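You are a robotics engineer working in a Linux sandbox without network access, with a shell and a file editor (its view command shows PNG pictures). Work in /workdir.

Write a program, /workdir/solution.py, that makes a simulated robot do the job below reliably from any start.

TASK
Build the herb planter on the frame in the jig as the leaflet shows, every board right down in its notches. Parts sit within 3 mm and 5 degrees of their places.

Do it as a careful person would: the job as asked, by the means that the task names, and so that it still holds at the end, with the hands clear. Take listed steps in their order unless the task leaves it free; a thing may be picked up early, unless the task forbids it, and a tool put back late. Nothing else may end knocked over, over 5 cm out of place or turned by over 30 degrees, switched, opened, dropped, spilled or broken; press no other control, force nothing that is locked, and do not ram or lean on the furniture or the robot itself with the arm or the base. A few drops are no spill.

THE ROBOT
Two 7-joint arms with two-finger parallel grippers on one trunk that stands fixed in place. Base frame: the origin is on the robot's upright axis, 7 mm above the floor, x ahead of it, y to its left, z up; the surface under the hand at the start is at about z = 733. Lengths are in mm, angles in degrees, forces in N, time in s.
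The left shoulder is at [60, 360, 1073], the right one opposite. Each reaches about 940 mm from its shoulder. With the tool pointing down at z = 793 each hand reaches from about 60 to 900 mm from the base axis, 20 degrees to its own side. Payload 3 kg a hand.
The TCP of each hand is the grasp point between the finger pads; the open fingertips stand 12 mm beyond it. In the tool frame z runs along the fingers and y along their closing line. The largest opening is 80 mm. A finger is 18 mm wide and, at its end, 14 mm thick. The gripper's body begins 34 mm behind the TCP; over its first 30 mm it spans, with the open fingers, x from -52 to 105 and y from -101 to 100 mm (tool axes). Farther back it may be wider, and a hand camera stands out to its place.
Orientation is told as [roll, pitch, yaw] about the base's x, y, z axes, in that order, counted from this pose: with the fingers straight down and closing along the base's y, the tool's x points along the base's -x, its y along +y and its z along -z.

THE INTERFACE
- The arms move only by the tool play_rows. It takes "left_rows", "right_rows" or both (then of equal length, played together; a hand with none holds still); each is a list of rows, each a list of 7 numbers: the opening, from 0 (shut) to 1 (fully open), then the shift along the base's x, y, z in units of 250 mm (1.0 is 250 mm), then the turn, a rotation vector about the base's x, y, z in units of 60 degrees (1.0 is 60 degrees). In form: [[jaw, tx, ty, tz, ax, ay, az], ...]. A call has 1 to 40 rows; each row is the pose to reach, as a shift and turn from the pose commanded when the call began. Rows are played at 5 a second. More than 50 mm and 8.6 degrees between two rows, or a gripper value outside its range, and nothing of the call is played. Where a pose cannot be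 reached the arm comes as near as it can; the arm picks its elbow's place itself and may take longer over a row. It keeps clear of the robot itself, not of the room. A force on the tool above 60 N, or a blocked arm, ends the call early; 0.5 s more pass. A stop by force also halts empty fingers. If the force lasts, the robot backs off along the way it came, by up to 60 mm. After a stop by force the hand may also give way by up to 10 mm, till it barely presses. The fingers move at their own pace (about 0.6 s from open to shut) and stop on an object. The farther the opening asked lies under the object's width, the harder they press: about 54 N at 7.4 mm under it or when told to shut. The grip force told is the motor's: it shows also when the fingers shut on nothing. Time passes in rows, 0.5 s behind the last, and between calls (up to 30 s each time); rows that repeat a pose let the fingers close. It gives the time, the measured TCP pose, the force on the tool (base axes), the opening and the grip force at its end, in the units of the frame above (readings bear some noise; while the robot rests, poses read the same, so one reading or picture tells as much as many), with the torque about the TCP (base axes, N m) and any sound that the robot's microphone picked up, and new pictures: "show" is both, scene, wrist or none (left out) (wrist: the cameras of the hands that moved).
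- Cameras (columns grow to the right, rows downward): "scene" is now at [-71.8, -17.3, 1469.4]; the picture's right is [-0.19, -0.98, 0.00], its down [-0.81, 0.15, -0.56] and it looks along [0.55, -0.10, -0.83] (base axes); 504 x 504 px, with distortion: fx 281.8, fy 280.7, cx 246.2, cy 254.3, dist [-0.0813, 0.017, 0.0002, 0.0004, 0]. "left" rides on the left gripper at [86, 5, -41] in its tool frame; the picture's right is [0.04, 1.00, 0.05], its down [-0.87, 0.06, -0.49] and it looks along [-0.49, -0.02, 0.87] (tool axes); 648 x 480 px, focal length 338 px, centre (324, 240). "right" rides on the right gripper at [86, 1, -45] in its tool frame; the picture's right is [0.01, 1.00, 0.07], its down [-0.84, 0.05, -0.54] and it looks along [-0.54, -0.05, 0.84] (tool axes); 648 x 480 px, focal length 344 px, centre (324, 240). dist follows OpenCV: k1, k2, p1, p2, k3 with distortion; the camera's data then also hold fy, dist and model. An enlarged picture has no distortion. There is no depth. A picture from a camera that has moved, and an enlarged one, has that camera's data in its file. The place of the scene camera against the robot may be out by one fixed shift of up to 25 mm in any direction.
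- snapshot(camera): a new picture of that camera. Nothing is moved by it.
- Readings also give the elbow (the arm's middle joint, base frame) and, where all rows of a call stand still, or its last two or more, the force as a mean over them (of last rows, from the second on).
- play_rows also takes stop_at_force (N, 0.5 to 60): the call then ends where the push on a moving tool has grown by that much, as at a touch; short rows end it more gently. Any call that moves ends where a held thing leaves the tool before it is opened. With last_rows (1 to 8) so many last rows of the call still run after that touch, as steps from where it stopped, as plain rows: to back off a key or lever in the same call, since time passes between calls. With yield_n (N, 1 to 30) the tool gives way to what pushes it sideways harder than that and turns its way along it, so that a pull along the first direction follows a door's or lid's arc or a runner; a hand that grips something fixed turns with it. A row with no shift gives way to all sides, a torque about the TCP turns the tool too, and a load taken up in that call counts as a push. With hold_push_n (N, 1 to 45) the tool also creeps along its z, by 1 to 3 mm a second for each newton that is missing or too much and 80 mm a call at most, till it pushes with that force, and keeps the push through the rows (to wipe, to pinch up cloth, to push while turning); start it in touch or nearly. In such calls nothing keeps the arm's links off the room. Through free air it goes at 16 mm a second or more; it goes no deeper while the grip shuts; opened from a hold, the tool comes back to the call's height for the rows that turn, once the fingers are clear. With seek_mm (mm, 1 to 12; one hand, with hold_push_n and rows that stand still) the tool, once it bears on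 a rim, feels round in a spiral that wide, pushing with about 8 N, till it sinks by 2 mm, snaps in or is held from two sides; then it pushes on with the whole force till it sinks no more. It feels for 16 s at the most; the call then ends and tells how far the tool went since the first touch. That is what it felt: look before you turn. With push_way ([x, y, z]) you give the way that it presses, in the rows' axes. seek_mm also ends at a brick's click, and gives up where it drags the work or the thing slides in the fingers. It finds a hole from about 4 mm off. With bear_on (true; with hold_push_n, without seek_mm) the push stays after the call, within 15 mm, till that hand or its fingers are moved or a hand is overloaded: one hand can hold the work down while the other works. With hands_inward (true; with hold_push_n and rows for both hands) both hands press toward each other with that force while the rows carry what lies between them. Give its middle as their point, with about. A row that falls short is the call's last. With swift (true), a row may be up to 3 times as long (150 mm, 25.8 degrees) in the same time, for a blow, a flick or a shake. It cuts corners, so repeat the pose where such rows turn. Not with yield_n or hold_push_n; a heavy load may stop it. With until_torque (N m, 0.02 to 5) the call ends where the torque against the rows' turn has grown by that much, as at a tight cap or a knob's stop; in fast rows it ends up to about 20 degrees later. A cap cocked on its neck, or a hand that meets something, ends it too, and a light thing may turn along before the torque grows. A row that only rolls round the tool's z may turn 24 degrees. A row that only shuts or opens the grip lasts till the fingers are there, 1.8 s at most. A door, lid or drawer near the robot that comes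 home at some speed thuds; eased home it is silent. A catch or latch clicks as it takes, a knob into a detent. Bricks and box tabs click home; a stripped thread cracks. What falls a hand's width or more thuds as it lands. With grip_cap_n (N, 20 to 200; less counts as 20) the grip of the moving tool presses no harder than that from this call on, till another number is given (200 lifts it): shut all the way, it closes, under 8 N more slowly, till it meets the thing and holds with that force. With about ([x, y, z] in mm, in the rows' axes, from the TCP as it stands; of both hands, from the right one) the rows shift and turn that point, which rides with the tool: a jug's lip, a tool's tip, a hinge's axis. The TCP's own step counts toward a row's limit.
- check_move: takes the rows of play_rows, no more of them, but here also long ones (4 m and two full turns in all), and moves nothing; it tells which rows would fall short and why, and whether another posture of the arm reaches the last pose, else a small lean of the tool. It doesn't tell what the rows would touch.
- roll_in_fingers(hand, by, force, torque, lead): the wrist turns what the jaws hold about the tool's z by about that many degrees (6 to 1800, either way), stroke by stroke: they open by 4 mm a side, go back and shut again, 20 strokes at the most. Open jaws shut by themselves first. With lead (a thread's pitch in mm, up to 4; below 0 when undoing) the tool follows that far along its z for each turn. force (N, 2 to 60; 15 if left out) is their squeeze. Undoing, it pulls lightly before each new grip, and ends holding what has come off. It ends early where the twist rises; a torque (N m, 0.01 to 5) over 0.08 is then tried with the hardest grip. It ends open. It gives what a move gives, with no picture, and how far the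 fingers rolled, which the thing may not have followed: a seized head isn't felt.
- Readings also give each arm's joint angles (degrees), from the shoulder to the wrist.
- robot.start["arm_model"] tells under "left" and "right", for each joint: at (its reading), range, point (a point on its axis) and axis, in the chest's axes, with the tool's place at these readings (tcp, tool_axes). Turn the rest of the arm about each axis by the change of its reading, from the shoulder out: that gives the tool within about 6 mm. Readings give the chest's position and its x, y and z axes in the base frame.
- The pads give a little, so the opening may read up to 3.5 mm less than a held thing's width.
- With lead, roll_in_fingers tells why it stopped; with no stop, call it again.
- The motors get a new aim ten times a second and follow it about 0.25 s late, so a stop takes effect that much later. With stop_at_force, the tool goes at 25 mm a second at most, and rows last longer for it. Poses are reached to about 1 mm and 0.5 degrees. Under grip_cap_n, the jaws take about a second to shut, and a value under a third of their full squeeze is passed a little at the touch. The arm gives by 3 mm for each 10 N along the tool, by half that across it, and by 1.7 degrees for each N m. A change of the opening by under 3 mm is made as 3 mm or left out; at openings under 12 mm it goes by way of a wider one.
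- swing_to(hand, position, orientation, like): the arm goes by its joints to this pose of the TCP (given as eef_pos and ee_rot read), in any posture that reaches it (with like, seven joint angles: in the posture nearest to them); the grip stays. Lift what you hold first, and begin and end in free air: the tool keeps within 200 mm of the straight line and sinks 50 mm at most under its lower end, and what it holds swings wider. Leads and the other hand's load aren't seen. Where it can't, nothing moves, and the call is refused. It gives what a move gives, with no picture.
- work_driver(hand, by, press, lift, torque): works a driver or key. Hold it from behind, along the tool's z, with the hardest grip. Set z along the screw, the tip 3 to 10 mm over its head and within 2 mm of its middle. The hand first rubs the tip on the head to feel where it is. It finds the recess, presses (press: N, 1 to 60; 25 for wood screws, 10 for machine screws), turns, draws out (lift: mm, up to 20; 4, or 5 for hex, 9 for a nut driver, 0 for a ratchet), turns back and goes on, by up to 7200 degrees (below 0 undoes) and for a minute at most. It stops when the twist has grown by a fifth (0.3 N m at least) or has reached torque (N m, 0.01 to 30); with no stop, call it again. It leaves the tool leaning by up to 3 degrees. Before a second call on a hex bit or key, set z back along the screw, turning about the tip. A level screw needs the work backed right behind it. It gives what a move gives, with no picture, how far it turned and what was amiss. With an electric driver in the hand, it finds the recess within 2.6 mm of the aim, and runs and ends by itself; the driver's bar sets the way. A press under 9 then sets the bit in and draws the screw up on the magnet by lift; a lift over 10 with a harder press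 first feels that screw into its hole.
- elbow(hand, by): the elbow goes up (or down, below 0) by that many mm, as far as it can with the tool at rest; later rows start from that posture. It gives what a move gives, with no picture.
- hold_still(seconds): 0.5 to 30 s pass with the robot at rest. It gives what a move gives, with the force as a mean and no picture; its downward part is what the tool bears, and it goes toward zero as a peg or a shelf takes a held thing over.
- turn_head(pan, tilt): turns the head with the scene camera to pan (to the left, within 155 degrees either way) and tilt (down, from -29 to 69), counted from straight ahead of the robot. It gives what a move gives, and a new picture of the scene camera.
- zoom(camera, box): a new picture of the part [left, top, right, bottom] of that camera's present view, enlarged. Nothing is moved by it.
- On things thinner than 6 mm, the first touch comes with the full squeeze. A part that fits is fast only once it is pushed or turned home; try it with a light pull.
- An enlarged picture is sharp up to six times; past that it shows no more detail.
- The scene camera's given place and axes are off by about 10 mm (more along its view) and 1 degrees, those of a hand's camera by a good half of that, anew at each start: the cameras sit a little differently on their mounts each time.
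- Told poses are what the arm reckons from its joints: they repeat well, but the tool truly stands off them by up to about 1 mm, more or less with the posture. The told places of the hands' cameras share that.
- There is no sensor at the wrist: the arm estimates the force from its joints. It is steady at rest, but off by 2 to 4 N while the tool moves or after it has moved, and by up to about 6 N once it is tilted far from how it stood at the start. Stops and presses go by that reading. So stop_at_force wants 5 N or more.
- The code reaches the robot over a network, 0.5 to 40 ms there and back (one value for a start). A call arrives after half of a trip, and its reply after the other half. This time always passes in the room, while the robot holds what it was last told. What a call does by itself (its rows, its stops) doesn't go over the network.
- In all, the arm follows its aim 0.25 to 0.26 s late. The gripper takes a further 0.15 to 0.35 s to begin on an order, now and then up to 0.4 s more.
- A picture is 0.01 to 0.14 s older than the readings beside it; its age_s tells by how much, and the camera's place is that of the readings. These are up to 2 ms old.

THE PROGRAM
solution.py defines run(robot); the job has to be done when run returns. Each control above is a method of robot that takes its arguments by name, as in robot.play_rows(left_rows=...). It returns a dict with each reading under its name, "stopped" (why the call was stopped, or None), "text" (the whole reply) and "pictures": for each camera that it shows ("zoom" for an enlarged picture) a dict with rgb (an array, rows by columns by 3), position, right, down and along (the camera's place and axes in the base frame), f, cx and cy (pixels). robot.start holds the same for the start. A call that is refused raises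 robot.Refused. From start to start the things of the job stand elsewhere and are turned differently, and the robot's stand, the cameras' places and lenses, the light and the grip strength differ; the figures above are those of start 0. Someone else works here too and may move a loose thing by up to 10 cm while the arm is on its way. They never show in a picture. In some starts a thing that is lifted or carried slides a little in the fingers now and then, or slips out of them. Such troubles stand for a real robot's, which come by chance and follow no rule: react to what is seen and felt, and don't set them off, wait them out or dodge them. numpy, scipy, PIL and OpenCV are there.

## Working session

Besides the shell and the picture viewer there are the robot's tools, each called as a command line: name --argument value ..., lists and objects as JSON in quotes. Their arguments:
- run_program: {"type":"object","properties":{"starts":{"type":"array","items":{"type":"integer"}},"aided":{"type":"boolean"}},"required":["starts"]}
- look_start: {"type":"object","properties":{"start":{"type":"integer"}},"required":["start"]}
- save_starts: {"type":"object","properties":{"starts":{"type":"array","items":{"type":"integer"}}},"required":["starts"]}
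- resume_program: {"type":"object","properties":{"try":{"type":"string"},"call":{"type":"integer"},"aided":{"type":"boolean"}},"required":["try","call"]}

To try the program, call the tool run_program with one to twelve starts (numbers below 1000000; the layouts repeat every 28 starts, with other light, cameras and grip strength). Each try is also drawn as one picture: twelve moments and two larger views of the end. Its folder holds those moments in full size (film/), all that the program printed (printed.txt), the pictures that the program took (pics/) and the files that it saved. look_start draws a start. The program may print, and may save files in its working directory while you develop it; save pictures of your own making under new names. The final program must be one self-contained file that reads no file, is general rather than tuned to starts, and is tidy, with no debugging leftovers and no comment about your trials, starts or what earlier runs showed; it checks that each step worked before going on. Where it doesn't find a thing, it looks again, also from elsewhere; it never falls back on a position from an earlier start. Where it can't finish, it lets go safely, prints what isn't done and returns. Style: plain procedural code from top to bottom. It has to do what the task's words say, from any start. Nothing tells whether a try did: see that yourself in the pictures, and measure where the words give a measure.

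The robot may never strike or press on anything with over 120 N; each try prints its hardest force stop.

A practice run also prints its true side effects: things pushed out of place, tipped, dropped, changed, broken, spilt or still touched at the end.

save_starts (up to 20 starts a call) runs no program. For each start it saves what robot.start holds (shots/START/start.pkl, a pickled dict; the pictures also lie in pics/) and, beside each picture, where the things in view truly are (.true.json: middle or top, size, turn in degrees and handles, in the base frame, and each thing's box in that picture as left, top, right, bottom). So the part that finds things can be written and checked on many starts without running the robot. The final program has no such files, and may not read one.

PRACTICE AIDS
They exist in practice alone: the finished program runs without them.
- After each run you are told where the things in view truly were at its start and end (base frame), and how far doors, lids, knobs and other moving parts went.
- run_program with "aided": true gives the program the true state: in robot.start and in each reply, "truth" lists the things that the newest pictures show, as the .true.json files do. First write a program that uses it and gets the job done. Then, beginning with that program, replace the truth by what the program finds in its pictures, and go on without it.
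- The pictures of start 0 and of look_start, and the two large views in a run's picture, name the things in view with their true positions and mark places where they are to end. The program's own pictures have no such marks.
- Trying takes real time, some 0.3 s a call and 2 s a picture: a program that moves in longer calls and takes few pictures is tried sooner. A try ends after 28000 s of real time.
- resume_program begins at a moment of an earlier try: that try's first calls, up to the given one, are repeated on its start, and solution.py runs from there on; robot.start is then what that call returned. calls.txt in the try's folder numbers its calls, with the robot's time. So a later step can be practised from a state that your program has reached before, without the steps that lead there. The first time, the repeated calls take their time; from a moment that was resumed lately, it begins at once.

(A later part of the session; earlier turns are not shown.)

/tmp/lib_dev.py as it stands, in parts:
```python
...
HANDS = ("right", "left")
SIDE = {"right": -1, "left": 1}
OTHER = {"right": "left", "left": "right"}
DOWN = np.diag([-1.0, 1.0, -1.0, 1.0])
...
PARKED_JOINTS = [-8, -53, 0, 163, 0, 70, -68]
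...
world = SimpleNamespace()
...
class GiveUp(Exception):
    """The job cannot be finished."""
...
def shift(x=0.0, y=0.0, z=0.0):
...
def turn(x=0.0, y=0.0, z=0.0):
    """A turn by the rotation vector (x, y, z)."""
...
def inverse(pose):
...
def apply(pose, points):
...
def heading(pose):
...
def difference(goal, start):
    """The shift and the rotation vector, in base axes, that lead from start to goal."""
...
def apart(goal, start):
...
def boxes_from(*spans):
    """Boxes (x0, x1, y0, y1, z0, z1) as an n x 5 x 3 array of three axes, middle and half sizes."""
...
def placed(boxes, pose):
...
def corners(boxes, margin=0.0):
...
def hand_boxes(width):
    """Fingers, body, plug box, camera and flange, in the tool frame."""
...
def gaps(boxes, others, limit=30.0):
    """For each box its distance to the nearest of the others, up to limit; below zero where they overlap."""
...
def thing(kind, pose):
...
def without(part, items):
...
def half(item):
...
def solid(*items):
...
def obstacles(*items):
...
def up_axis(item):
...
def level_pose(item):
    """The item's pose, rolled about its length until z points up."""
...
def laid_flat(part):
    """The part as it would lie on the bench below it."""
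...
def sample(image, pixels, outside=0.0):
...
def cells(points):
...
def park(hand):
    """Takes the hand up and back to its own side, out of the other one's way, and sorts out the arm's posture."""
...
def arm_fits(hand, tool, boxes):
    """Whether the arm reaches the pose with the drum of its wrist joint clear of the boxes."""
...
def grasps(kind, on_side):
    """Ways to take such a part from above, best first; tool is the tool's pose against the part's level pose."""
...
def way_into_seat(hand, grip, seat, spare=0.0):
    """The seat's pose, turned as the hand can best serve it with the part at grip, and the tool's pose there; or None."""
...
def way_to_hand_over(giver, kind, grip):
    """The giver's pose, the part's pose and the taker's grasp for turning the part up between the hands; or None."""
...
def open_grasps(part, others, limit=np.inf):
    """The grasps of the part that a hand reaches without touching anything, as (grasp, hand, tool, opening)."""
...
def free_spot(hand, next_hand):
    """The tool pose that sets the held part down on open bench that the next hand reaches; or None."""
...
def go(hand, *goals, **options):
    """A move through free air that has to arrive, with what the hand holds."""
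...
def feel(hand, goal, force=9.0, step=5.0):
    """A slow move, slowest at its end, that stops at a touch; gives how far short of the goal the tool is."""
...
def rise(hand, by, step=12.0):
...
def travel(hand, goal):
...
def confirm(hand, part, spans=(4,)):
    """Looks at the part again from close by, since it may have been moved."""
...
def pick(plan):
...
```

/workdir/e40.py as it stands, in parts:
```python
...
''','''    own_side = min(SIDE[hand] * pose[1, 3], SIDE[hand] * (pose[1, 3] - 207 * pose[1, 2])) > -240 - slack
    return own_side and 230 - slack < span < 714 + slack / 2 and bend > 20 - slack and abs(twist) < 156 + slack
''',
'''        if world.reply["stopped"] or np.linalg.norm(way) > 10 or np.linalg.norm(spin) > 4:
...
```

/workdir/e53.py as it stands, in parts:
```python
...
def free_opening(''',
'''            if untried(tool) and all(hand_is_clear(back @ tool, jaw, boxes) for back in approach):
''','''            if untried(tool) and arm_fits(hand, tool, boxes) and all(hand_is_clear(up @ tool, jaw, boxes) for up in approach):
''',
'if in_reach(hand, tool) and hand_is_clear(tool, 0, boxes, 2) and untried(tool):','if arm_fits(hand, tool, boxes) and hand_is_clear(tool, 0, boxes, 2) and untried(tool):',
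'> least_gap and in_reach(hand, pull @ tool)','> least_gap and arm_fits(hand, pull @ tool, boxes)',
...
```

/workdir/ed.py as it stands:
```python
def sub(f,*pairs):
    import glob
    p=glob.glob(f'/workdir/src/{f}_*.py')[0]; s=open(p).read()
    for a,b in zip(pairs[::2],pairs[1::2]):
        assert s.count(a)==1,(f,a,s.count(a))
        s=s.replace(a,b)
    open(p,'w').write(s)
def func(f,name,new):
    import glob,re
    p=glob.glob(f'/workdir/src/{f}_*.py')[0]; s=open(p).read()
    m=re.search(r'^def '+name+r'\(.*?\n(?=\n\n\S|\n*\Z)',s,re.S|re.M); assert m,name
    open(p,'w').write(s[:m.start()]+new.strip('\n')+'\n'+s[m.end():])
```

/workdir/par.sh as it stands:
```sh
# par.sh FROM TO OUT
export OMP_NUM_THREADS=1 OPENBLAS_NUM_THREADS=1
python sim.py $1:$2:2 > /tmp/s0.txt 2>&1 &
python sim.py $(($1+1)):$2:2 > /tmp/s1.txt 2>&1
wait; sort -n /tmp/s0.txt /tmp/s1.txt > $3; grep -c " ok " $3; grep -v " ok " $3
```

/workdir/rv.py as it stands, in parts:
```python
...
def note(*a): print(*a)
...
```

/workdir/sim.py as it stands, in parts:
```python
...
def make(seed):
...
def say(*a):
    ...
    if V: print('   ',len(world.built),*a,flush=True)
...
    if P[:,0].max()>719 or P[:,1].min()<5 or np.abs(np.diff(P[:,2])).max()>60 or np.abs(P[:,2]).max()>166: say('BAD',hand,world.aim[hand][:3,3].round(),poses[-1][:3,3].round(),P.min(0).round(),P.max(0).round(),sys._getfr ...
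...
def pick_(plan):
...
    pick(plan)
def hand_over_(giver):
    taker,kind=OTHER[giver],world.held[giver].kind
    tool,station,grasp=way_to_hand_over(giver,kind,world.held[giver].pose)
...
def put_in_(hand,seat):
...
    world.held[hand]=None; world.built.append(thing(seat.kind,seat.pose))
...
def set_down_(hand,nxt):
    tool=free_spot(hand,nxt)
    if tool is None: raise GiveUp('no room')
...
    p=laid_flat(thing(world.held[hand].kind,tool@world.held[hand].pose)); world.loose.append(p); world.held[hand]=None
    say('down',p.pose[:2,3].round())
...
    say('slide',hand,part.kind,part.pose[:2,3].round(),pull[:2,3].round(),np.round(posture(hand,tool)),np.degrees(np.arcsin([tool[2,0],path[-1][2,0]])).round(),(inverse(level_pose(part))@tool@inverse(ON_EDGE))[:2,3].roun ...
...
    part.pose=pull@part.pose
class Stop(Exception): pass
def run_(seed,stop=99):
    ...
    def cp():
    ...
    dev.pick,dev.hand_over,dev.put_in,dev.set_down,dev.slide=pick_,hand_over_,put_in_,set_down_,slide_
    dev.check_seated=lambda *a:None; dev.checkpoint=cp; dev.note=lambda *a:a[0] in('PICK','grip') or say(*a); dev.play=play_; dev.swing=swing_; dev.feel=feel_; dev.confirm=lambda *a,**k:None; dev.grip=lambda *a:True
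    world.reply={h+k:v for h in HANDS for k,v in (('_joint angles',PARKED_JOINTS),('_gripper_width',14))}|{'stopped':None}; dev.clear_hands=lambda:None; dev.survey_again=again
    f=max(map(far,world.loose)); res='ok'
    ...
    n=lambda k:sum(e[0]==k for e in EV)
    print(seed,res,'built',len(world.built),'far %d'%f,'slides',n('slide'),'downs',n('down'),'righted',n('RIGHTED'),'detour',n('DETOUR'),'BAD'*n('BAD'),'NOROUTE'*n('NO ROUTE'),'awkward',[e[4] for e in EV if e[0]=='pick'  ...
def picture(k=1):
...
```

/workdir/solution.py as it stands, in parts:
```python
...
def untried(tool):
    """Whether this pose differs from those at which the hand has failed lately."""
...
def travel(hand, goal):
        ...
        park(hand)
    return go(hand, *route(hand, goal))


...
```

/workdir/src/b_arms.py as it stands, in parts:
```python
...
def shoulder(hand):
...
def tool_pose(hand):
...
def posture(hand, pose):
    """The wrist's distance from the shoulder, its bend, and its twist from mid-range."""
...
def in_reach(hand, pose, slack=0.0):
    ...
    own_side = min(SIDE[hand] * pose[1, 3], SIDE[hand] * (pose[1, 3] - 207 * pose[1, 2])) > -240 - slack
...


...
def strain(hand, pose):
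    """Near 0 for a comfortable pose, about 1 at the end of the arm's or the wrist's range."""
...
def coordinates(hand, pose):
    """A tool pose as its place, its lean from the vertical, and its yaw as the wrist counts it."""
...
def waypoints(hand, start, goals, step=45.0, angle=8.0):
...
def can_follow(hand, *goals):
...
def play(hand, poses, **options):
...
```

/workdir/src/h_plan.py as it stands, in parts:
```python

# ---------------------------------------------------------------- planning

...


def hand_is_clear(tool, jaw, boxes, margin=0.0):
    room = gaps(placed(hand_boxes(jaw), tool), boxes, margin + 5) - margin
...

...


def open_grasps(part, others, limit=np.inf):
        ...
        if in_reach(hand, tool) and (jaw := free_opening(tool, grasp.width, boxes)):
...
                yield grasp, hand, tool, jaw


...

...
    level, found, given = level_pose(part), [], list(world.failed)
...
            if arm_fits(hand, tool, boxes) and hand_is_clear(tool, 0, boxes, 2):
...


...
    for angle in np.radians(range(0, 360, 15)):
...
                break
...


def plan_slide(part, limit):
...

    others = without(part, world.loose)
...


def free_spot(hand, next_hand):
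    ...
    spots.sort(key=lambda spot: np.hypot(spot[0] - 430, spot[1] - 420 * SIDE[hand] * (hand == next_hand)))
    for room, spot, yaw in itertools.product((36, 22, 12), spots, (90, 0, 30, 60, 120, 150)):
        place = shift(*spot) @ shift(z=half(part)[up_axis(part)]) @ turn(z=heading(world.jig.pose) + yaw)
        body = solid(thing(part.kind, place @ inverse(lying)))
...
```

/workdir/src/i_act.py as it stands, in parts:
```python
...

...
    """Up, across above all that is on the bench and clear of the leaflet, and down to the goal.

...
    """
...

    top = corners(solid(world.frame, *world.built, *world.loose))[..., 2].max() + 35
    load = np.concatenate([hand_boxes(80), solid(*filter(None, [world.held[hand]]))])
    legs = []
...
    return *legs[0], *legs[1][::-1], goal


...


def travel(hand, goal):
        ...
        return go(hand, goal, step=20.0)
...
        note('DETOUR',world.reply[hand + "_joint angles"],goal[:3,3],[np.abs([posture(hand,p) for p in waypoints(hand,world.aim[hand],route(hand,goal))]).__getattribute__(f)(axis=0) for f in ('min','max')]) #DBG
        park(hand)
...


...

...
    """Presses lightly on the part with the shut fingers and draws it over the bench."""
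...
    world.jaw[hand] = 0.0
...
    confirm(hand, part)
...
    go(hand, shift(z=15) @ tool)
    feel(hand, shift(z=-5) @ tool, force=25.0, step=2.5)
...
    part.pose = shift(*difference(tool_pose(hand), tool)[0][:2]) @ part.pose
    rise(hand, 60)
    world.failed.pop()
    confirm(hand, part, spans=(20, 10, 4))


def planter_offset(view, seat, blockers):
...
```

```bash
cd /workdir && cp -r src src_bak7 && cat > e57.py <<'E'
from ed import *
sub('b','''    return own_side and 230 - slack < span < 714 + slack / 2 and bend > 20 - slack and abs(twist) < 156 + slack
''','''    least_bend = np.interp(span, (680, 700), (20, 14))
    return own_side and 230 - slack < span < 714 + slack / 2 and bend > least_bend - slack and abs(twist) < 156 + slack
''')
func('h','plan_slide','''
def touches(part, boxes):
    """Unlike ways to set the edge of the shut fingertips on the part, as (hand, tool); the easiest first."""
    level, found, given = level_pose(part), [], []
    length, across, height = half(part)[[0, 3 - up_axis(part), up_axis(part)]]
    for hand, along, forward in itertools.product(HANDS, (0, -0.4, 0.4, -0.75, 0.75), {0, max(across - 1.6 * height, 0)}):
        out = part.pose[:3, 3] - shoulder(hand)
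        spot = shift(*apply(level, (along * length, -forward * np.sign(level[:3, 1] @ out), height)))
        for yaw, pitch in itertools.product(range(0, 181, 15), (15, 28, 34, 37, 40, 43)):
            tool = spot @ turn(z=np.degrees(np.arctan2(out[1], out[0])) - yaw * SIDE[hand]) @ turn(y=pitch) @ ON_EDGE
            if arm_fits(hand, tool, boxes) and hand_is_clear(tool, 0, boxes, 2) and untried(tool):
                found.append((strain(hand, tool) + 0.5 * abs(along) + 0.3 * bool(forward), hand, tool))
    for _, hand, tool in sorted(found, key=lambda touch: touch[0]):
        if unlike(tool, given):
            given.append(tool)
            yield hand, tool


def strokes(part, hand, tool, boxes):
    """The free pulls from this touch, as (shift, tool poses); the hand rights itself on the way as its wrist needs."""
    least_gap = min(gaps(solid(part), boxes[1:]).min() - 0.5, 5)
    rockings = [inverse(ON_EDGE) @ turn(y=angle) @ ON_EDGE for angle in (0, -4, -8)]
    for angle in np.radians(range(0, 360, 15)):
        step, pull, path = shift(10 * np.cos(angle), 10 * np.sin(angle)), np.eye(4), [tool]
        while len(path) <= 16 and gaps(placed(solid(part), step @ pull), boxes[1:]).min() > least_gap:
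            onward = (step @ path[-1] @ rocking for rocking in rockings)
            pose = next((pose for pose in onward if pose[2, 0] > 0.15 and arm_fits(hand, pose, boxes)), None)
            if pose is None or not hand_is_clear(pose, 0, boxes):
                break
            pull, path = step @ pull, path + [pose]
            yield pull, path


def plan_slide(part, limit):
    """Hand and tool poses for sliding the part under the fingertips to where a grasp costs under limit; or None."""
    def drawback(stroke):
        moved = stroke[0] @ level_pose(part)
        room = gaps(placed(hand_boxes(usual.width + 12), moved @ usual.tool), boxes[1:])
        too_far = max(posture(hand, shift(*moved[:3, 3]) @ DOWN)[0] - 680, 0)
        return too_far - min(room[8:].min(), 15) - 8 * min(room[:8].min(), 3) + len(stroke[1])

    others = without(part, world.loose)
    boxes, usual = obstacles(*others), grasps(part.kind, up_axis(part) == 1)[0]
    for hand, tool in itertools.islice(touches(part, boxes), 4):
        for pull, path in sorted(strokes(part, hand, tool, boxes), key=drawback)[:3]:
            if any(open_grasps(thing(part.kind, pull @ part.pose), others, limit)):
                return hand, path
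    return None
''')
func('h','untried','''
def unlike(tool, others):
    """Whether this pose clearly differs from all the others."""
    return all(np.any(np.greater(apart(tool, other), (30, 15))) for other in others)
''')
sub('h','if untried(tool) and arm_fits(hand, tool, boxes) and all(hand_is_clear(up @ tool, jaw, boxes) for up in approach):',
'''if (unlike(tool, world.failed) and arm_fits(hand, tool, boxes)
                    and all(hand_is_clear(up @ tool, jaw, boxes) for up in approach)):''',
' and hand_is_clear(tool, 0, boxes, 2) and untried(tool):',' and hand_is_clear(tool, 0, boxes, 2):',
'level_pose(part), [], []','level_pose(part), [], list(world.failed)',
'''planning

def hand_is_clear''','''planning

ON_EDGE = shift(-9, 0, 12) @ DOWN       # the tool's pose against the edge of its fingertips


def hand_is_clear''')
func('i','route','''
def route(hand, goal, righting=0.0):
    """Up, across above all that is on the bench and clear of the leaflet, and down to the goal.

    The tool goes across with this share of its lean taken out.
    """
    def lifted(pose):
        return shift(z=max(top - corners(placed(load, pose))[..., 2].min(), 0)) @ pose

    top = corners(solid(world.frame, *world.built, *world.loose))[..., 2].max() + 35
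    load = np.concatenate([hand_boxes(80), solid(*filter(None, [world.held[hand]]))])
    legs = []
    for above in (lifted(world.aim[hand]), lifted(goal)):
        behind = max((inverse(world.jig.pose) @ above)[1, 3] - 70, 0)
        righted = above @ DOWN @ turn(*-righting * coordinates(hand, above)[3:5]) @ DOWN
        legs.append([above, lifted(shift(*-behind * world.jig.pose[:3, 1]) @ righted)])
    return *legs[0], *legs[1][::-1], goal


def easy_route(hand, goal):
    routes = (route(hand, goal, righting) for righting in (0, 0.5, 1))
    return next((goals for goals in routes if can_follow(hand, *goals)), None)
''')
sub('i','''    if not can_follow(hand, *route(hand, goal)):
''','''    if not (goals := easy_route(hand, goal)):
''','''    return go(hand, *route(hand, goal))''','''    if not goals and not easy_route(hand, goal): note('NO ROUTE',goal[:3,3]) #DBG
    elif not can_follow(hand, *route(hand, goal)): note('RIGHTED',goal[:3,3]) #DBG
    return go(hand, *(goals or easy_route(hand, goal) or route(hand, goal)))''')
func('i','slide','''
def slide(part, hand, path):
    """Presses lightly on the part with the shut fingers and draws it over the bench."""
    note('SLIDE',hand,part.kind,path[0][:3,3],path[0][:3,2],*difference(path[-1],path[0]),np.array(posture(hand,path[0]))) #DBG
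    world.jaw[hand] = 0.0
    world.failed.append(path[0])
    against_part = inverse(part.pose) @ path
    travel(hand, shift(z=60) @ path[0])
    confirm(hand, part)
    tool = part.pose @ against_part[0]
    go(hand, shift(z=15) @ tool)
    feel(hand, shift(z=-5) @ tool, force=25.0, step=2.5)
    tool, *onward = shift(z=tool_pose(hand)[2, 3] - 7 - tool[2, 3]) @ part.pose @ against_part
    play(hand, [tool] + waypoints(hand, tool, onward, step=6.5), stop_at_force=25.0)
    note('slid',np.concatenate(difference(tool_pose(hand),onward[-1])),world.reply[hand+'_wrist_force'],world.reply['stopped'],world.reply[hand+'_joint angles']) #DBG
    part.pose = shift(*difference(tool_pose(hand), tool)[0][:2]) @ part.pose
    rise(hand, 60)
    world.failed.pop()
    confirm(hand, part, spans=(20, 10, 4))
''')
E
python e57.py && python - <<'E'
s=open('/workdir/sim.py').read()
a=s.index('def pick_'); b=s.index('class Stop')
s=s[:a]+'''def play_(hand,poses,**o):
    P=np.array([posture(hand,p) for p in [world.aim[hand]]+list(poses)])
    if P[:,0].max()>719 or P[:,1].min()<5 or np.abs(np.diff(P[:,2])).max()>60 or np.abs(P[:,2]).max()>166: say('BAD',hand,world.aim[hand][:3,3].round(),poses[-1][:3,3].round(),P.min(0).round(),P.max(0).round(),sys._getframe(3).f_code.co_name,sys._getframe(4).f_code.co_name)
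    world.aim[hand]=poses[-1]; return True
def swing_(hand,pose,j): world.aim[hand]=pose
def feel_(hand,goal,**k): play_(hand,[goal]); return 0
def pick_(plan):
    say('pick',plan.hand,plan.part.kind,plan.part.pose[:2,3].round(),round(float(plan.grasp.cost),1),plan.serves,np.round(posture(plan.hand,plan.part.pose@inverse(plan.grip))))
    pick(plan)
def hand_over_(giver):
    taker,kind=OTHER[giver],world.held[giver].kind
    tool,station,grasp=way_to_hand_over(giver,kind,world.held[giver].pose)
    travel(giver,tool); world.aim[taker]=station@grasp.tool
    world.held[taker]=thing(kind,inverse(grasp.tool)); world.held[giver]=None; park(giver); return taker
def put_in_(hand,seat):
    if not (way:=way_into_seat(hand,world.held[hand].pose,seat)): return False
    travel(hand,shift(z=60)@way[1])
    world.held[hand]=None; world.built.append(thing(seat.kind,seat.pose))
    move(hand,shift(*85*seat.pose[:3,1]*np.sign(seat.pose[:3,1]@(shoulder(hand)-seat.pose[:3,3])))@world.aim[hand]); return True
def set_down_(hand,nxt):
    tool=free_spot(hand,nxt)
    if tool is None: raise GiveUp('no room')
    travel(hand,shift(z=55)@tool)
    p=laid_flat(thing(world.held[hand].kind,tool@world.held[hand].pose)); world.loose.append(p); world.held[hand]=None
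    say('down',p.pose[:2,3].round())
def slide_(part,hand,path):
    tool=path[0]; pull=shift(*((path[-1]-tool)@inverse(ON_EDGE))[:2,3])
    say('slide',hand,part.kind,part.pose[:2,3].round(),pull[:2,3].round(),np.round(posture(hand,tool)),np.degrees(np.arcsin([tool[2,0],path[-1][2,0]])).round(),(inverse(level_pose(part))@tool@inverse(ON_EDGE))[:2,3].round())
    world.jaw[hand]=0.; travel(hand,shift(z=60)@tool); move(hand,*path); rise(hand,60)
    part.pose=pull@part.pose
'''+s[b:]
s=s.replace("dev.note=lambda *a:say(*a);","dev.note=lambda *a:a[0] in('PICK','grip') or say(*a); dev.play=play_; dev.swing=swing_; dev.feel=feel_; dev.confirm=lambda *a,**k:None; dev.grip=lambda *a:True\n    world.reply={h+k:v for h in HANDS for k,v in (('_joint angles',PARKED_JOINTS),('_gripper_width',14))}|{'stopped':None};")
s=s.replace("'downs',n('down'),","'downs',n('down'),'righted',n('RIGHTED'),'detour',n('DETOUR'),'BAD'*n('BAD'),'NOROUTE'*n('NO ROUTE'),")
open('/workdir/sim.py','w').write(s)
E
v=1 stop=3 python sim.py 21 22; bash par.sh 0 28 /tmp/r.txt; cat /tmp/r.txt
```

```text
    0 pick right cap [847. -15.] 5.6 False [ 713.   54. -136.]
    0 down [ 398. -508.]
    0 slide right cap [889. -75.] [-68. -18.] [703.  35.  48.] [43. 43.] [-50.   0.]
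    0 slide right slat [ 937. -394.] [-106.  -28.] [711.  31. 113.] [28. 20.] [-36.   8.]
    0 RIGHTED [ 925.26 -429.03  840.87]
    0 pick right slat [ 811. -332.] 3.6 True [681.  53. -12.]
    0 RIGHTED [ 821.25 -325.16  841.89]
    1 pick right slat [ 831. -423.] 1.4 True [693.  55.  39.]
    2 pick right slat [ 569. -548.] 3.2 True [464.  22.  70.]
21 ok built 3 far 932 slides 2 downs 1 righted 2 detour 0   awkward [] cpu 7
    0 slide right cap [ 888. -211.] [ -31. -116.] [697.  36.  41.] [43. 43.] [-0.  0.]
    0 pick right cap [ 857. -327.] 11.0 False [ 691.   41. -149.]
    0 down [ 417. -698.]
    0 slide right slat [ 909. -567.] [-130.   -0.] [711.  29.  73.] [37. 21.] [0. 7.]
    0 pick right slat [ 798. -420.] 3.5 True [662.  47.  65.]
    1 pick right slat [ 779. -567.] 1.5 True [671.  48.  64.]
    2 pick right slat [ 704. -674.] 3.5 True [638.  43. -70.]
22 ok built 3 far 935 slides 2 downs 1 righted 0 detour 0   awkward [11.0] cpu 6
28
0 ok built 19 far 877 slides 1 downs 5 righted 0 detour 0   awkward [8.2] cpu 16
1 ok built 19 far 894 slides 0 downs 2 righted 0 detour 0   awkward [9.6] cpu 9
2 ok built 19 far 925 slides 3 downs 3 righted 0 detour 0   awkward [8.4] cpu 16
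3 ok built 19 far 928 slides 2 downs 3 righted 1 detour 0   awkward [] cpu 11
4 ok built 19 far 943 slides 0 downs 6 righted 0 detour 0   awkward [7.5, 6.9, 7.4] cpu 16
5 ok built 19 far 909 slides 3 downs 3 righted 0 detour 0   awkward [11.0] cpu 14
6 ok built 19 far 923 slides 1 downs 4 righted 0 detour 0   awkward [9.9] cpu 15
7 ok built 19 far 920 slides 1 downs 7 righted 0 detour 0   awkward [9.9] cpu 18
8 ok built 19 far 891 slides 1 downs 3 righted 0 detour 0   awkward [10.6] cpu 15
9 ok built 19 far 906 slides 1 downs 4 righted 0 detour 0   awkward [] cpu 13
10 ok built 19 far 934 slides 0 downs 3 righted 0 detour 0   awkward [6.9] cpu 10
11 ok built 19 far 910 slides 1 downs 5 righted 0 detour 0   awkward [10.8] cpu 16
12 ok built 19 far 920 slides 1 downs 5 righted 0 detour 0   awkward [] cpu 16
13 ok built 19 far 931 slides 1 downs 5 righted 0 detour 0   awkward [7.6] cpu 18
14 ok built 19 far 920 slides 1 downs 2 righted 0 detour 2  NOROUTENOROUTE awkward [9.9] cpu 12
15 ok built 19 far 933 slides 1 downs 2 righted 0 detour 0   awkward [] cpu 13
16 ok built 19 far 879 slides 1 downs 5 righted 0 detour 0   awkward [6.9] cpu 13
17 ok built 19 far 942 slides 1 downs 7 righted 1 detour 0   awkward [8.1, 7.4] cpu 17
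18 ok built 19 far 935 slides 1 downs 6 righted 1 detour 0   awkward [7.3] cpu 15
19 ok built 19 far 907 slides 0 downs 5 righted 0 detour 0   awkward [12.4] cpu 17
20 ok built 19 far 928 slides 1 downs 4 righted 0 detour 0   awkward [] cpu 17
21 ok built 19 far 932 slides 2 downs 3 righted 2 detour 0   awkward [] cpu 15
22 ok built 19 far 935 slides 2 downs 4 righted 0 detour 0   awkward [11.0] cpu 13
23 ok built 19 far 925 slides 1 downs 4 righted 1 detour 0   awkward [6.9] cpu 13
24 ok built 19 far 901 slides 2 downs 3 righted 0 detour 0   awkward [] cpu 13
25 ok built 19 far 934 slides 3 downs 5 righted 0 detour 1 BADBAD NOROUTE awkward [12.6] cpu 21
26 ok built 19 far 895 slides 1 downs 6 righted 0 detour 2  NOROUTENOROUTE awkward [] cpu 17
27 ok built 19 far 936 slides 2 downs 3 righted 0 detour 1   awkward [] cpu 12
```

```bash
cd /workdir && export OMP_NUM_THREADS=1; v=1 python sim.py 14 25 26 | grep -B2 -A1 -E "DETOUR|BAD|NO ROUTE" | cut -c1-220; grep -h -A3 "DETOUR" runs/02[679]_start*/log.txt | cut -c1-200 | head -40
```

```text
    14 pick right short [ 576. -757.] 3.1 True [627.  50. -77.]
    15 pick right strip [ 585. -418.] 5.6 True [416.  24. -50.]
    15 DETOUR [-8, -53, 0, 163, 0, 70, -68] [ 525.98 -419.37  822.7 ] [array([278.69,   8.92,   2.74]), array([401.  ,  69.5 , 116.62])]
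    15 NO ROUTE [ 525.98 -419.37  822.7 ]
    15 DETOUR [-8, -53, 0, 163, 0, 70, -68] [ 467.35 -363.78  807.68] [array([325.14,   9.31,   2.63]), array([499.7 ,  85.45, 100.17])]
    15 NO ROUTE [ 467.35 -363.78  807.68]
    15 down [ 467. -423.]
--
    10 pick right short [ 710. -404.] 1.2 True [606.  52. -47.]
    11 pick left long [732. 282.] 2.8 True [709.  93.  39.]
    11 DETOUR [-8, -53, 0, 163, 0, 70, -68] [ 764.33 -113.4   925.88] [array([706.28,  59.29,  38.83]), array([724.24, 112.97, 151.48])]
    11 BAD left [735. 281. 829.] [ 735.  281. 1020.] [706.  96.  38.] [726. 121.  39.] travel put_in_
    11 NO ROUTE [ 764.33 -113.4   925.88]
    11 BAD left [ 735.  281. 1020.] [ 764. -113.  926.] [707.  59.  38.] [735. 121. 151.] travel put_in_
    12 pick left long [686. 415.] 3.4 True [544.  42.  40.]
--
    17 pick right cap [ 424. -418.] 2.0 True [335.  26. -21.]
    18 pick right cap [ 465. -598.] 2.0 True [429.  35. -76.]
25 ok built 19 far 934 slides 3 downs 5 righted 0 detour 1 BADBAD NOROUTE awkward [12.6] cpu 21
    0 slide right cap [ 878. -201.] [-39.  10.] [690.  35.  38.] [43. 43.] [ 0. -0.]
--
    14 pick right short [ 567. -663.] 3.1 True [583.  46. -48.]
    15 pick right strip [ 618. -374.] 5.6 True [443.  22. -54.]
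    15 DETOUR [-8, -53, 0, 163, 0, 70, -68] [ 559.16 -382.27  824.12] [array([279.56,  10.3 ,   3.62]), array([424.89,  69.32, 116.86])]
    15 NO ROUTE [ 559.16 -382.27  824.12]
    15 DETOUR [-8, -53, 0, 163, 0, 70, -68] [ 425.95 -482.73  809.12] [array([328.25,  10.3 ,  47.97]), array([419.38,  67.84, 100.22])]
    15 NO ROUTE [ 425.95 -482.73  809.12]
    15 down [ 423. -424.]
 111  182.7 DETOUR [-66.1, 14.1, 39.8, 155.0, 8.7, 31.0, -149.0] [ 369.95 -441.59  827.98] [array([243.06,   9.29,   1.36]), array([320.53,  37.7 , 114.4 ])]
 118  194.2 confirm slat [ 0.66 -0.57  0.   -0.   -0.   -0.47] 0.74 False
 120  197.8 feel [ 0.11  0.47  0.12 -0.01 -0.21  0.08] [-0.2, 0.8, 0.1] None
 121  199.8 grip 35.8 37.55 63.2 [-0.3, 1.1, -0.1]
--
 412  579.3 DETOUR [-2.7, -53.5, -5.3, 162.8, -4.2, 70.7, -64.4] [ 525.98 -419.37  822.7 ] [array([278.77,   8.92,   2.63]), array([401.  ,  69.52, 116.64])]
 416  588.0 confirm strip [ 0.   -0.18  0.   -0.    0.   -0.07] 0.67 False
 418  591.7 feel [0.22 0.08 0.6  0.15 0.   0.12] [-1.2, -0.5, -1.7] None
 419  593.0 grip 13.3 13.46 26.7 [-2.5, -0.8, -2.7]
--
 421  594.3 DETOUR [2.4, 20.4, -8.1, 139.1, 161.5, 20.2, 14.5] [ 467.36 -363.78  808.23] [array([324.87,   9.29,   2.53]), array([499.71,  85.51, 100.38])]
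 422  596.6 SWING right [3.3, -15.4, 0.0, 155.9, 67.4, -1.4, 114.4]
 423  602.2 swung [-30.1, -29.4, 22.6, 146.0, 12.2, 62.2, -75.9]
 424  604.9 WOUND right [-36.2, 24.4, 46.2, 142.7, -72.7, 61.0, -20.2] [ 467.36 -363.78  808.23] [375.8   46.77 -18.87]
--
 113  181.1 DETOUR [-66.4, 14.3, 39.9, 154.8, 8.7, 31.2, -149.1] [ 370.56 -441.46  827.99] [array([243.44,   9.3 ,   1.13]), array([321.46,  37.92, 114.44])]
 120  192.6 confirm slat [ 0.22 -0.24  0.   -0.   -0.    0.04] 0.7 False
 122  196.2 feel [ 0.31 -0.1   0.11  0.08 -0.17  0.09] [-1.2, 3.7, 3.1] None
 123  198.1 grip 35.8 37.54 63.4 [-1.2, 3.3, 3.0]
--
  58  108.0 DETOUR [4.7, 56.0, 4.7, 77.3, -66.8, 29.4, -87.1] [ 857.87 -251.52  821.34] [array([553.31,  24.47,   0.6 ]), array([719.13, 102.32, 136.67])]
  64  121.0 confirm cap [-0.2  -0.   -0.    0.   -0.    0.02] 0.77 False
  66  124.7 feel [ 0.32  0.02  0.16 -0.13 -0.17  0.13] [1.0, 0.1, -0.5] None
  67  126.0 grip 28.1 28.84 39.1 [1.0, 0.0, -0.2]
--
 113  176.7 DETOUR [-72.8, 14.4, 31.0, 152.7, 19.2, 28.4, -145.0] [ 360.55 -541.28  828.06] [array([267.58,   9.66,   3.78]), array([332.44,  35.45, 107.05])]
 120  188.4 confirm slat [ 0.74 -1.17  0.   -0.    0.   -0.21] 0.75 False
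 122  192.1 feel [ 0.51 -0.35 -0.06  0.   -0.    0.07] [-1.3, 1.2, 0.2] None
 123  193.9 grip 35.8 37.54 62.8 [-1.2, 1.3, 0.1]
--
 171  280.3 DETOUR [-78.5, 15.8, 39.3, 152.1, -1.7, 33.7, -152.4] [ 342.38 -519.8   828.29] [array([253.08,  11.41,   0.99]), array([335.31,  39.11, 119.74])]
 178  291.9 confirm slat [ 0.87  0.4   0.   -0.   -0.    0.13] 0.78 False
 180  295.6 feel [-0.45 -0.3   0.21  0.16 -0.34 -0.05] [-0.5, -1.0, -1.4] None
 181  297.5 grip 36.1 37.49 53.9 [-0.6, -1.0, -1.4]
--
 117  187.2 DETOUR [-61.4, 15.8, 42.3, 152.1, 18.6, 25.2, -130.5] [ 438.41 -412.05  839.63] [array([287.5 ,  11.56,   4.54]), array([338.55,  33.86,  96.76])]
 124  198.6 confirm slat [-0.09  2.08 -0.    0.    0.   -0.23] 0.76 False
 126  202.2 feel [-0.01  0.47  0.27 -0.2  -0.01  0.24] [-0.3, 1.0, 2.2] None
 127  204.0 grip 36.4 37.7 28.8 [-0.3, 1.6, 1.8]
```

```bash
cd /workdir && bash par.sh 100 160 /tmp/a.txt; grep -E "BAD|NOROUTE" /tmp/a.txt
```

```text
59
129 FAIL no room; shut: [] built 0 far 923 slides 0 downs 0 righted 0 detour 0   awkward [11.3] cpu 5
127 ok built 19 far 937 slides 0 downs 5 righted 1 detour 2  NOROUTENOROUTE awkward [8.1, 7.1] cpu 15
145 ok built 19 far 890 slides 0 downs 2 righted 0 detour 2  NOROUTE awkward [] cpu 11
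150 ok built 19 far 916 slides 0 downs 5 righted 1 detour 2 BAD NOROUTE awkward [7.1] cpu 13
```

```bash
cd /workdir && export OMP_NUM_THREADS=1; sed -i "s/('_joint angles',PARKED_JOINTS)/('_joint angles',[0]*7)/" sim.py; v=1 python sim.py 129 ; v=1 python sim.py 25 127 145 150 | grep -B2 -A1 -E "DETOUR|BAD|NO ROUTE" | cut -c1-220; python - <<'E'
from sim import *
make(129); Image.fromarray(picture()).save('/tmp/v.png')
E
```

```text
    0 pick left cap [878.  88.] 11.3 False [711.  49. -16.]
129 FAIL no room; shut: [] built 0 far 923 slides 0 downs 0 righted 0 detour 0   awkward [11.3] cpu 6
    10 pick right short [ 710. -404.] 1.2 True [606.  52. -47.]
    11 pick left long [732. 282.] 2.8 True [709.  93.  39.]
    11 DETOUR [0, 0, 0, 0, 0, 0, 0] [ 764.33 -113.4   925.88] [array([706.28,  59.29,  38.83]), array([724.24, 112.97, 151.48])]
    11 BAD left [735. 281. 829.] [ 735.  281. 1020.] [706.  96.  38.] [726. 121.  39.] travel put_in_
    12 pick left long [686. 415.] 3.4 True [544.  42.  40.]
--
    17 pick right cap [ 424. -418.] 2.0 True [335.  26. -21.]
    18 pick right cap [ 465. -598.] 2.0 True [429.  35. -76.]
25 ok built 19 far 934 slides 3 downs 5 righted 0 detour 1 BAD  awkward [12.6] cpu 23
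    0 pick right cap [ 886. -222.] 8.1 False [714.  55.  31.]
--
    14 pick right short [ 607. -740.] 3.1 True [642.  52. -79.]
    15 pick right strip [ 595. -395.] 5.6 True [424.  23. -45.]
    15 DETOUR [0, 0, 0, 0, 0, 0, 0] [ 535.5  -391.5   821.67] [array([268.27,  10.41,   0.35]), array([542.34,  82.99,  83.11])]
    15 NO ROUTE [ 535.5  -391.5   821.67]
    15 DETOUR [0, 0, 0, 0, 0, 0, 0] [ 427.12 -351.31  806.66] [array([298.14,  11.37,   0.19]), array([542.11,  81.76,  80.28])]
    15 down [ 423. -410.]
--
    14 pick right short [ 548. -750.] 3.1 True [599.  46. -79.]
    15 pick right strip [ 531. -391.] 2.9 True [343.  20. -45.]
    15 DETOUR [0, 0, 0, 0, 0, 0, 0] [ 506.67 -391.36  822.23] [array([277.61,   6.82,   1.35]), array([436.38,  67.96, 156.47])]
    15 NO ROUTE [ 506.67 -391.36  822.23]
    15 DETOUR [0, 0, 0, 0, 0, 0, 0] [ 660.46 -187.73  936.22] [array([294.85,   7.14,   1.83]), array([570.85,  61.81, 154.98])]
    16 pick right strip [ 627. -588.] 1.4 True [583.  55. -31.]
--
    14 pick right short [ 486. -658.] 3.1 True [487.  32. -83.]
    15 pick right strip [ 571. -332.] 5.6 True [397.  25. -37.]
    15 DETOUR [0, 0, 0, 0, 0, 0, 0] [ 512.67 -324.6   836.09] [array([268.55,  10.44,  13.16]), array([379.18,  68.33,  49.54])]
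    15 NO ROUTE [ 512.67 -324.6   836.09]
    15 DETOUR [0, 0, 0, 0, 0, 0, 0] [ 478.36 -436.77  821.06] [array([305.68,  10.67,   0.75]), array([498.24,  86.92,  43.98])]
    15 down [ 420. -428.]
```

View /tmp/v.png

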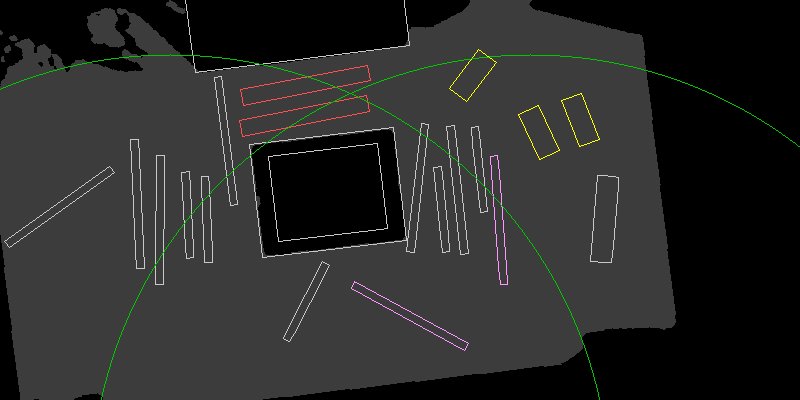

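```bash
cd /workdir && export OMP_NUM_THREADS=1; python - <<'E'
from sim import *
import collections
run_(129); hand=next_hand='left'
print(world.jig.pose[:3,3],world.held[hand].pose.round(2))
part = thing(world.held[hand].kind, DOWN @ world.held[hand].pose)
lying = inverse(part.pose) @ level_pose(part); print(up_axis(part),lying.round(2))
boxes = obstacles(*world.loose)
keep_off = placed(boxes_from((-235, 235, -175, 900, 0, 100)), world.jig.pose)
spots = apply(world.jig.pose, [(x, y, 0) for x in range(-560, 561, 20) for y in range(-350, 100, 20)])
spots = [spot for spot in spots if all(280 < np.linalg.norm((spot - shoulder(h))[:2]) < 740 for h in (hand, next_hand))]
C=collections.Counter(); room=12
for spot, yaw in itertools.product(spots, (90, 0, 30, 60, 120, 150)):
    place = shift(*spot) @ shift(z=half(part)[up_axis(part)]) @ turn(z=heading(world.jig.pose) + yaw)
    body = solid(thing(part.kind, place @ inverse(lying)))
    outline = apply(place @ inverse(lying), world.shapes[part.kind].points)
    if (sample(world.bare, cells(outline)).min() > room and apply(inverse(world.jig.pose), outline)[:, 1].min() > -365
            and gaps(body, keep_off).min() > 0 and gaps(body, boxes[1:], 50).min() > room):
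        for flip in (0,180):
            tool=place @ turn(z=flip) @ inverse(world.held[hand].pose @ lying)
            C[(all(arm_fits(hand, pose, boxes) for pose in (tool, shift(z=60) @ tool)),all(strain(hand, pose) < 1 for pose in (tool, shift(z=60) @ tool)),tool[2,2]<-.5,hand_is_clear(tool, 60, boxes, -3))]+=1
print(C, gaps(placed(hand_boxes(60),tool),boxes[:1]))
E
```

```text
129 FAIL no room; shut: [] built 0 far 923 slides 0 downs 0 righted 0 detour 0   awkward [11.3] cpu 5
[663.97  42.59 734.68] [[  1.    -0.    -0.   -86.59]
 [ -0.    -0.98   0.19  -0.24]
 [ -0.    -0.19  -0.98  12.18]
 [  0.     0.     0.     1.  ]]
2 [[ 1.  0. -0.  0.]
 [ 0.  1. -0.  0.]
 [ 0.  0.  1. -0.]
 [ 0.  0.  0.  1.]]
Counter({(False, False, np.True_, np.True_): 544, (False, False, np.True_, np.False_): 81, (True, False, np.True_, np.False_): 15, (True, False, np.True_, np.True_): 14}) [ 0.4  18.29 23.42 29.33 14.52 30.   30.   30.   30.   30.   30.   30.   30.   30.   30.  ]
```

```bash
cd /workdir && cat > e58.py <<'E'
from ed import *
sub('h','''    for room, spot, yaw in itertools.product((36, 22, 12), spots, (90, 0, 30, 60, 120, 150)):
''','''    demands = ((36, 1), (22, 1), (12, 1), (12, 4), (6, 4))
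    for (room, most_strain), spot, yaw in itertools.product(demands, spots, (90, 0, 30, 60, 120, 150)):
''','strain(hand, pose) < 1 for','strain(hand, pose) < most_strain for')
E
python e58.py && python mk.py stop=3 && (nohup bash par.sh 160 460 /tmp/b.txt > /tmp/b.out 2>&1 &) ; OMP_NUM_THREADS=1 python sim.py 129
```

```text
1817 lines
129 ok built 19 far 923 slides 0 downs 3 righted 0 detour 0   awkward [11.3] cpu 15
```

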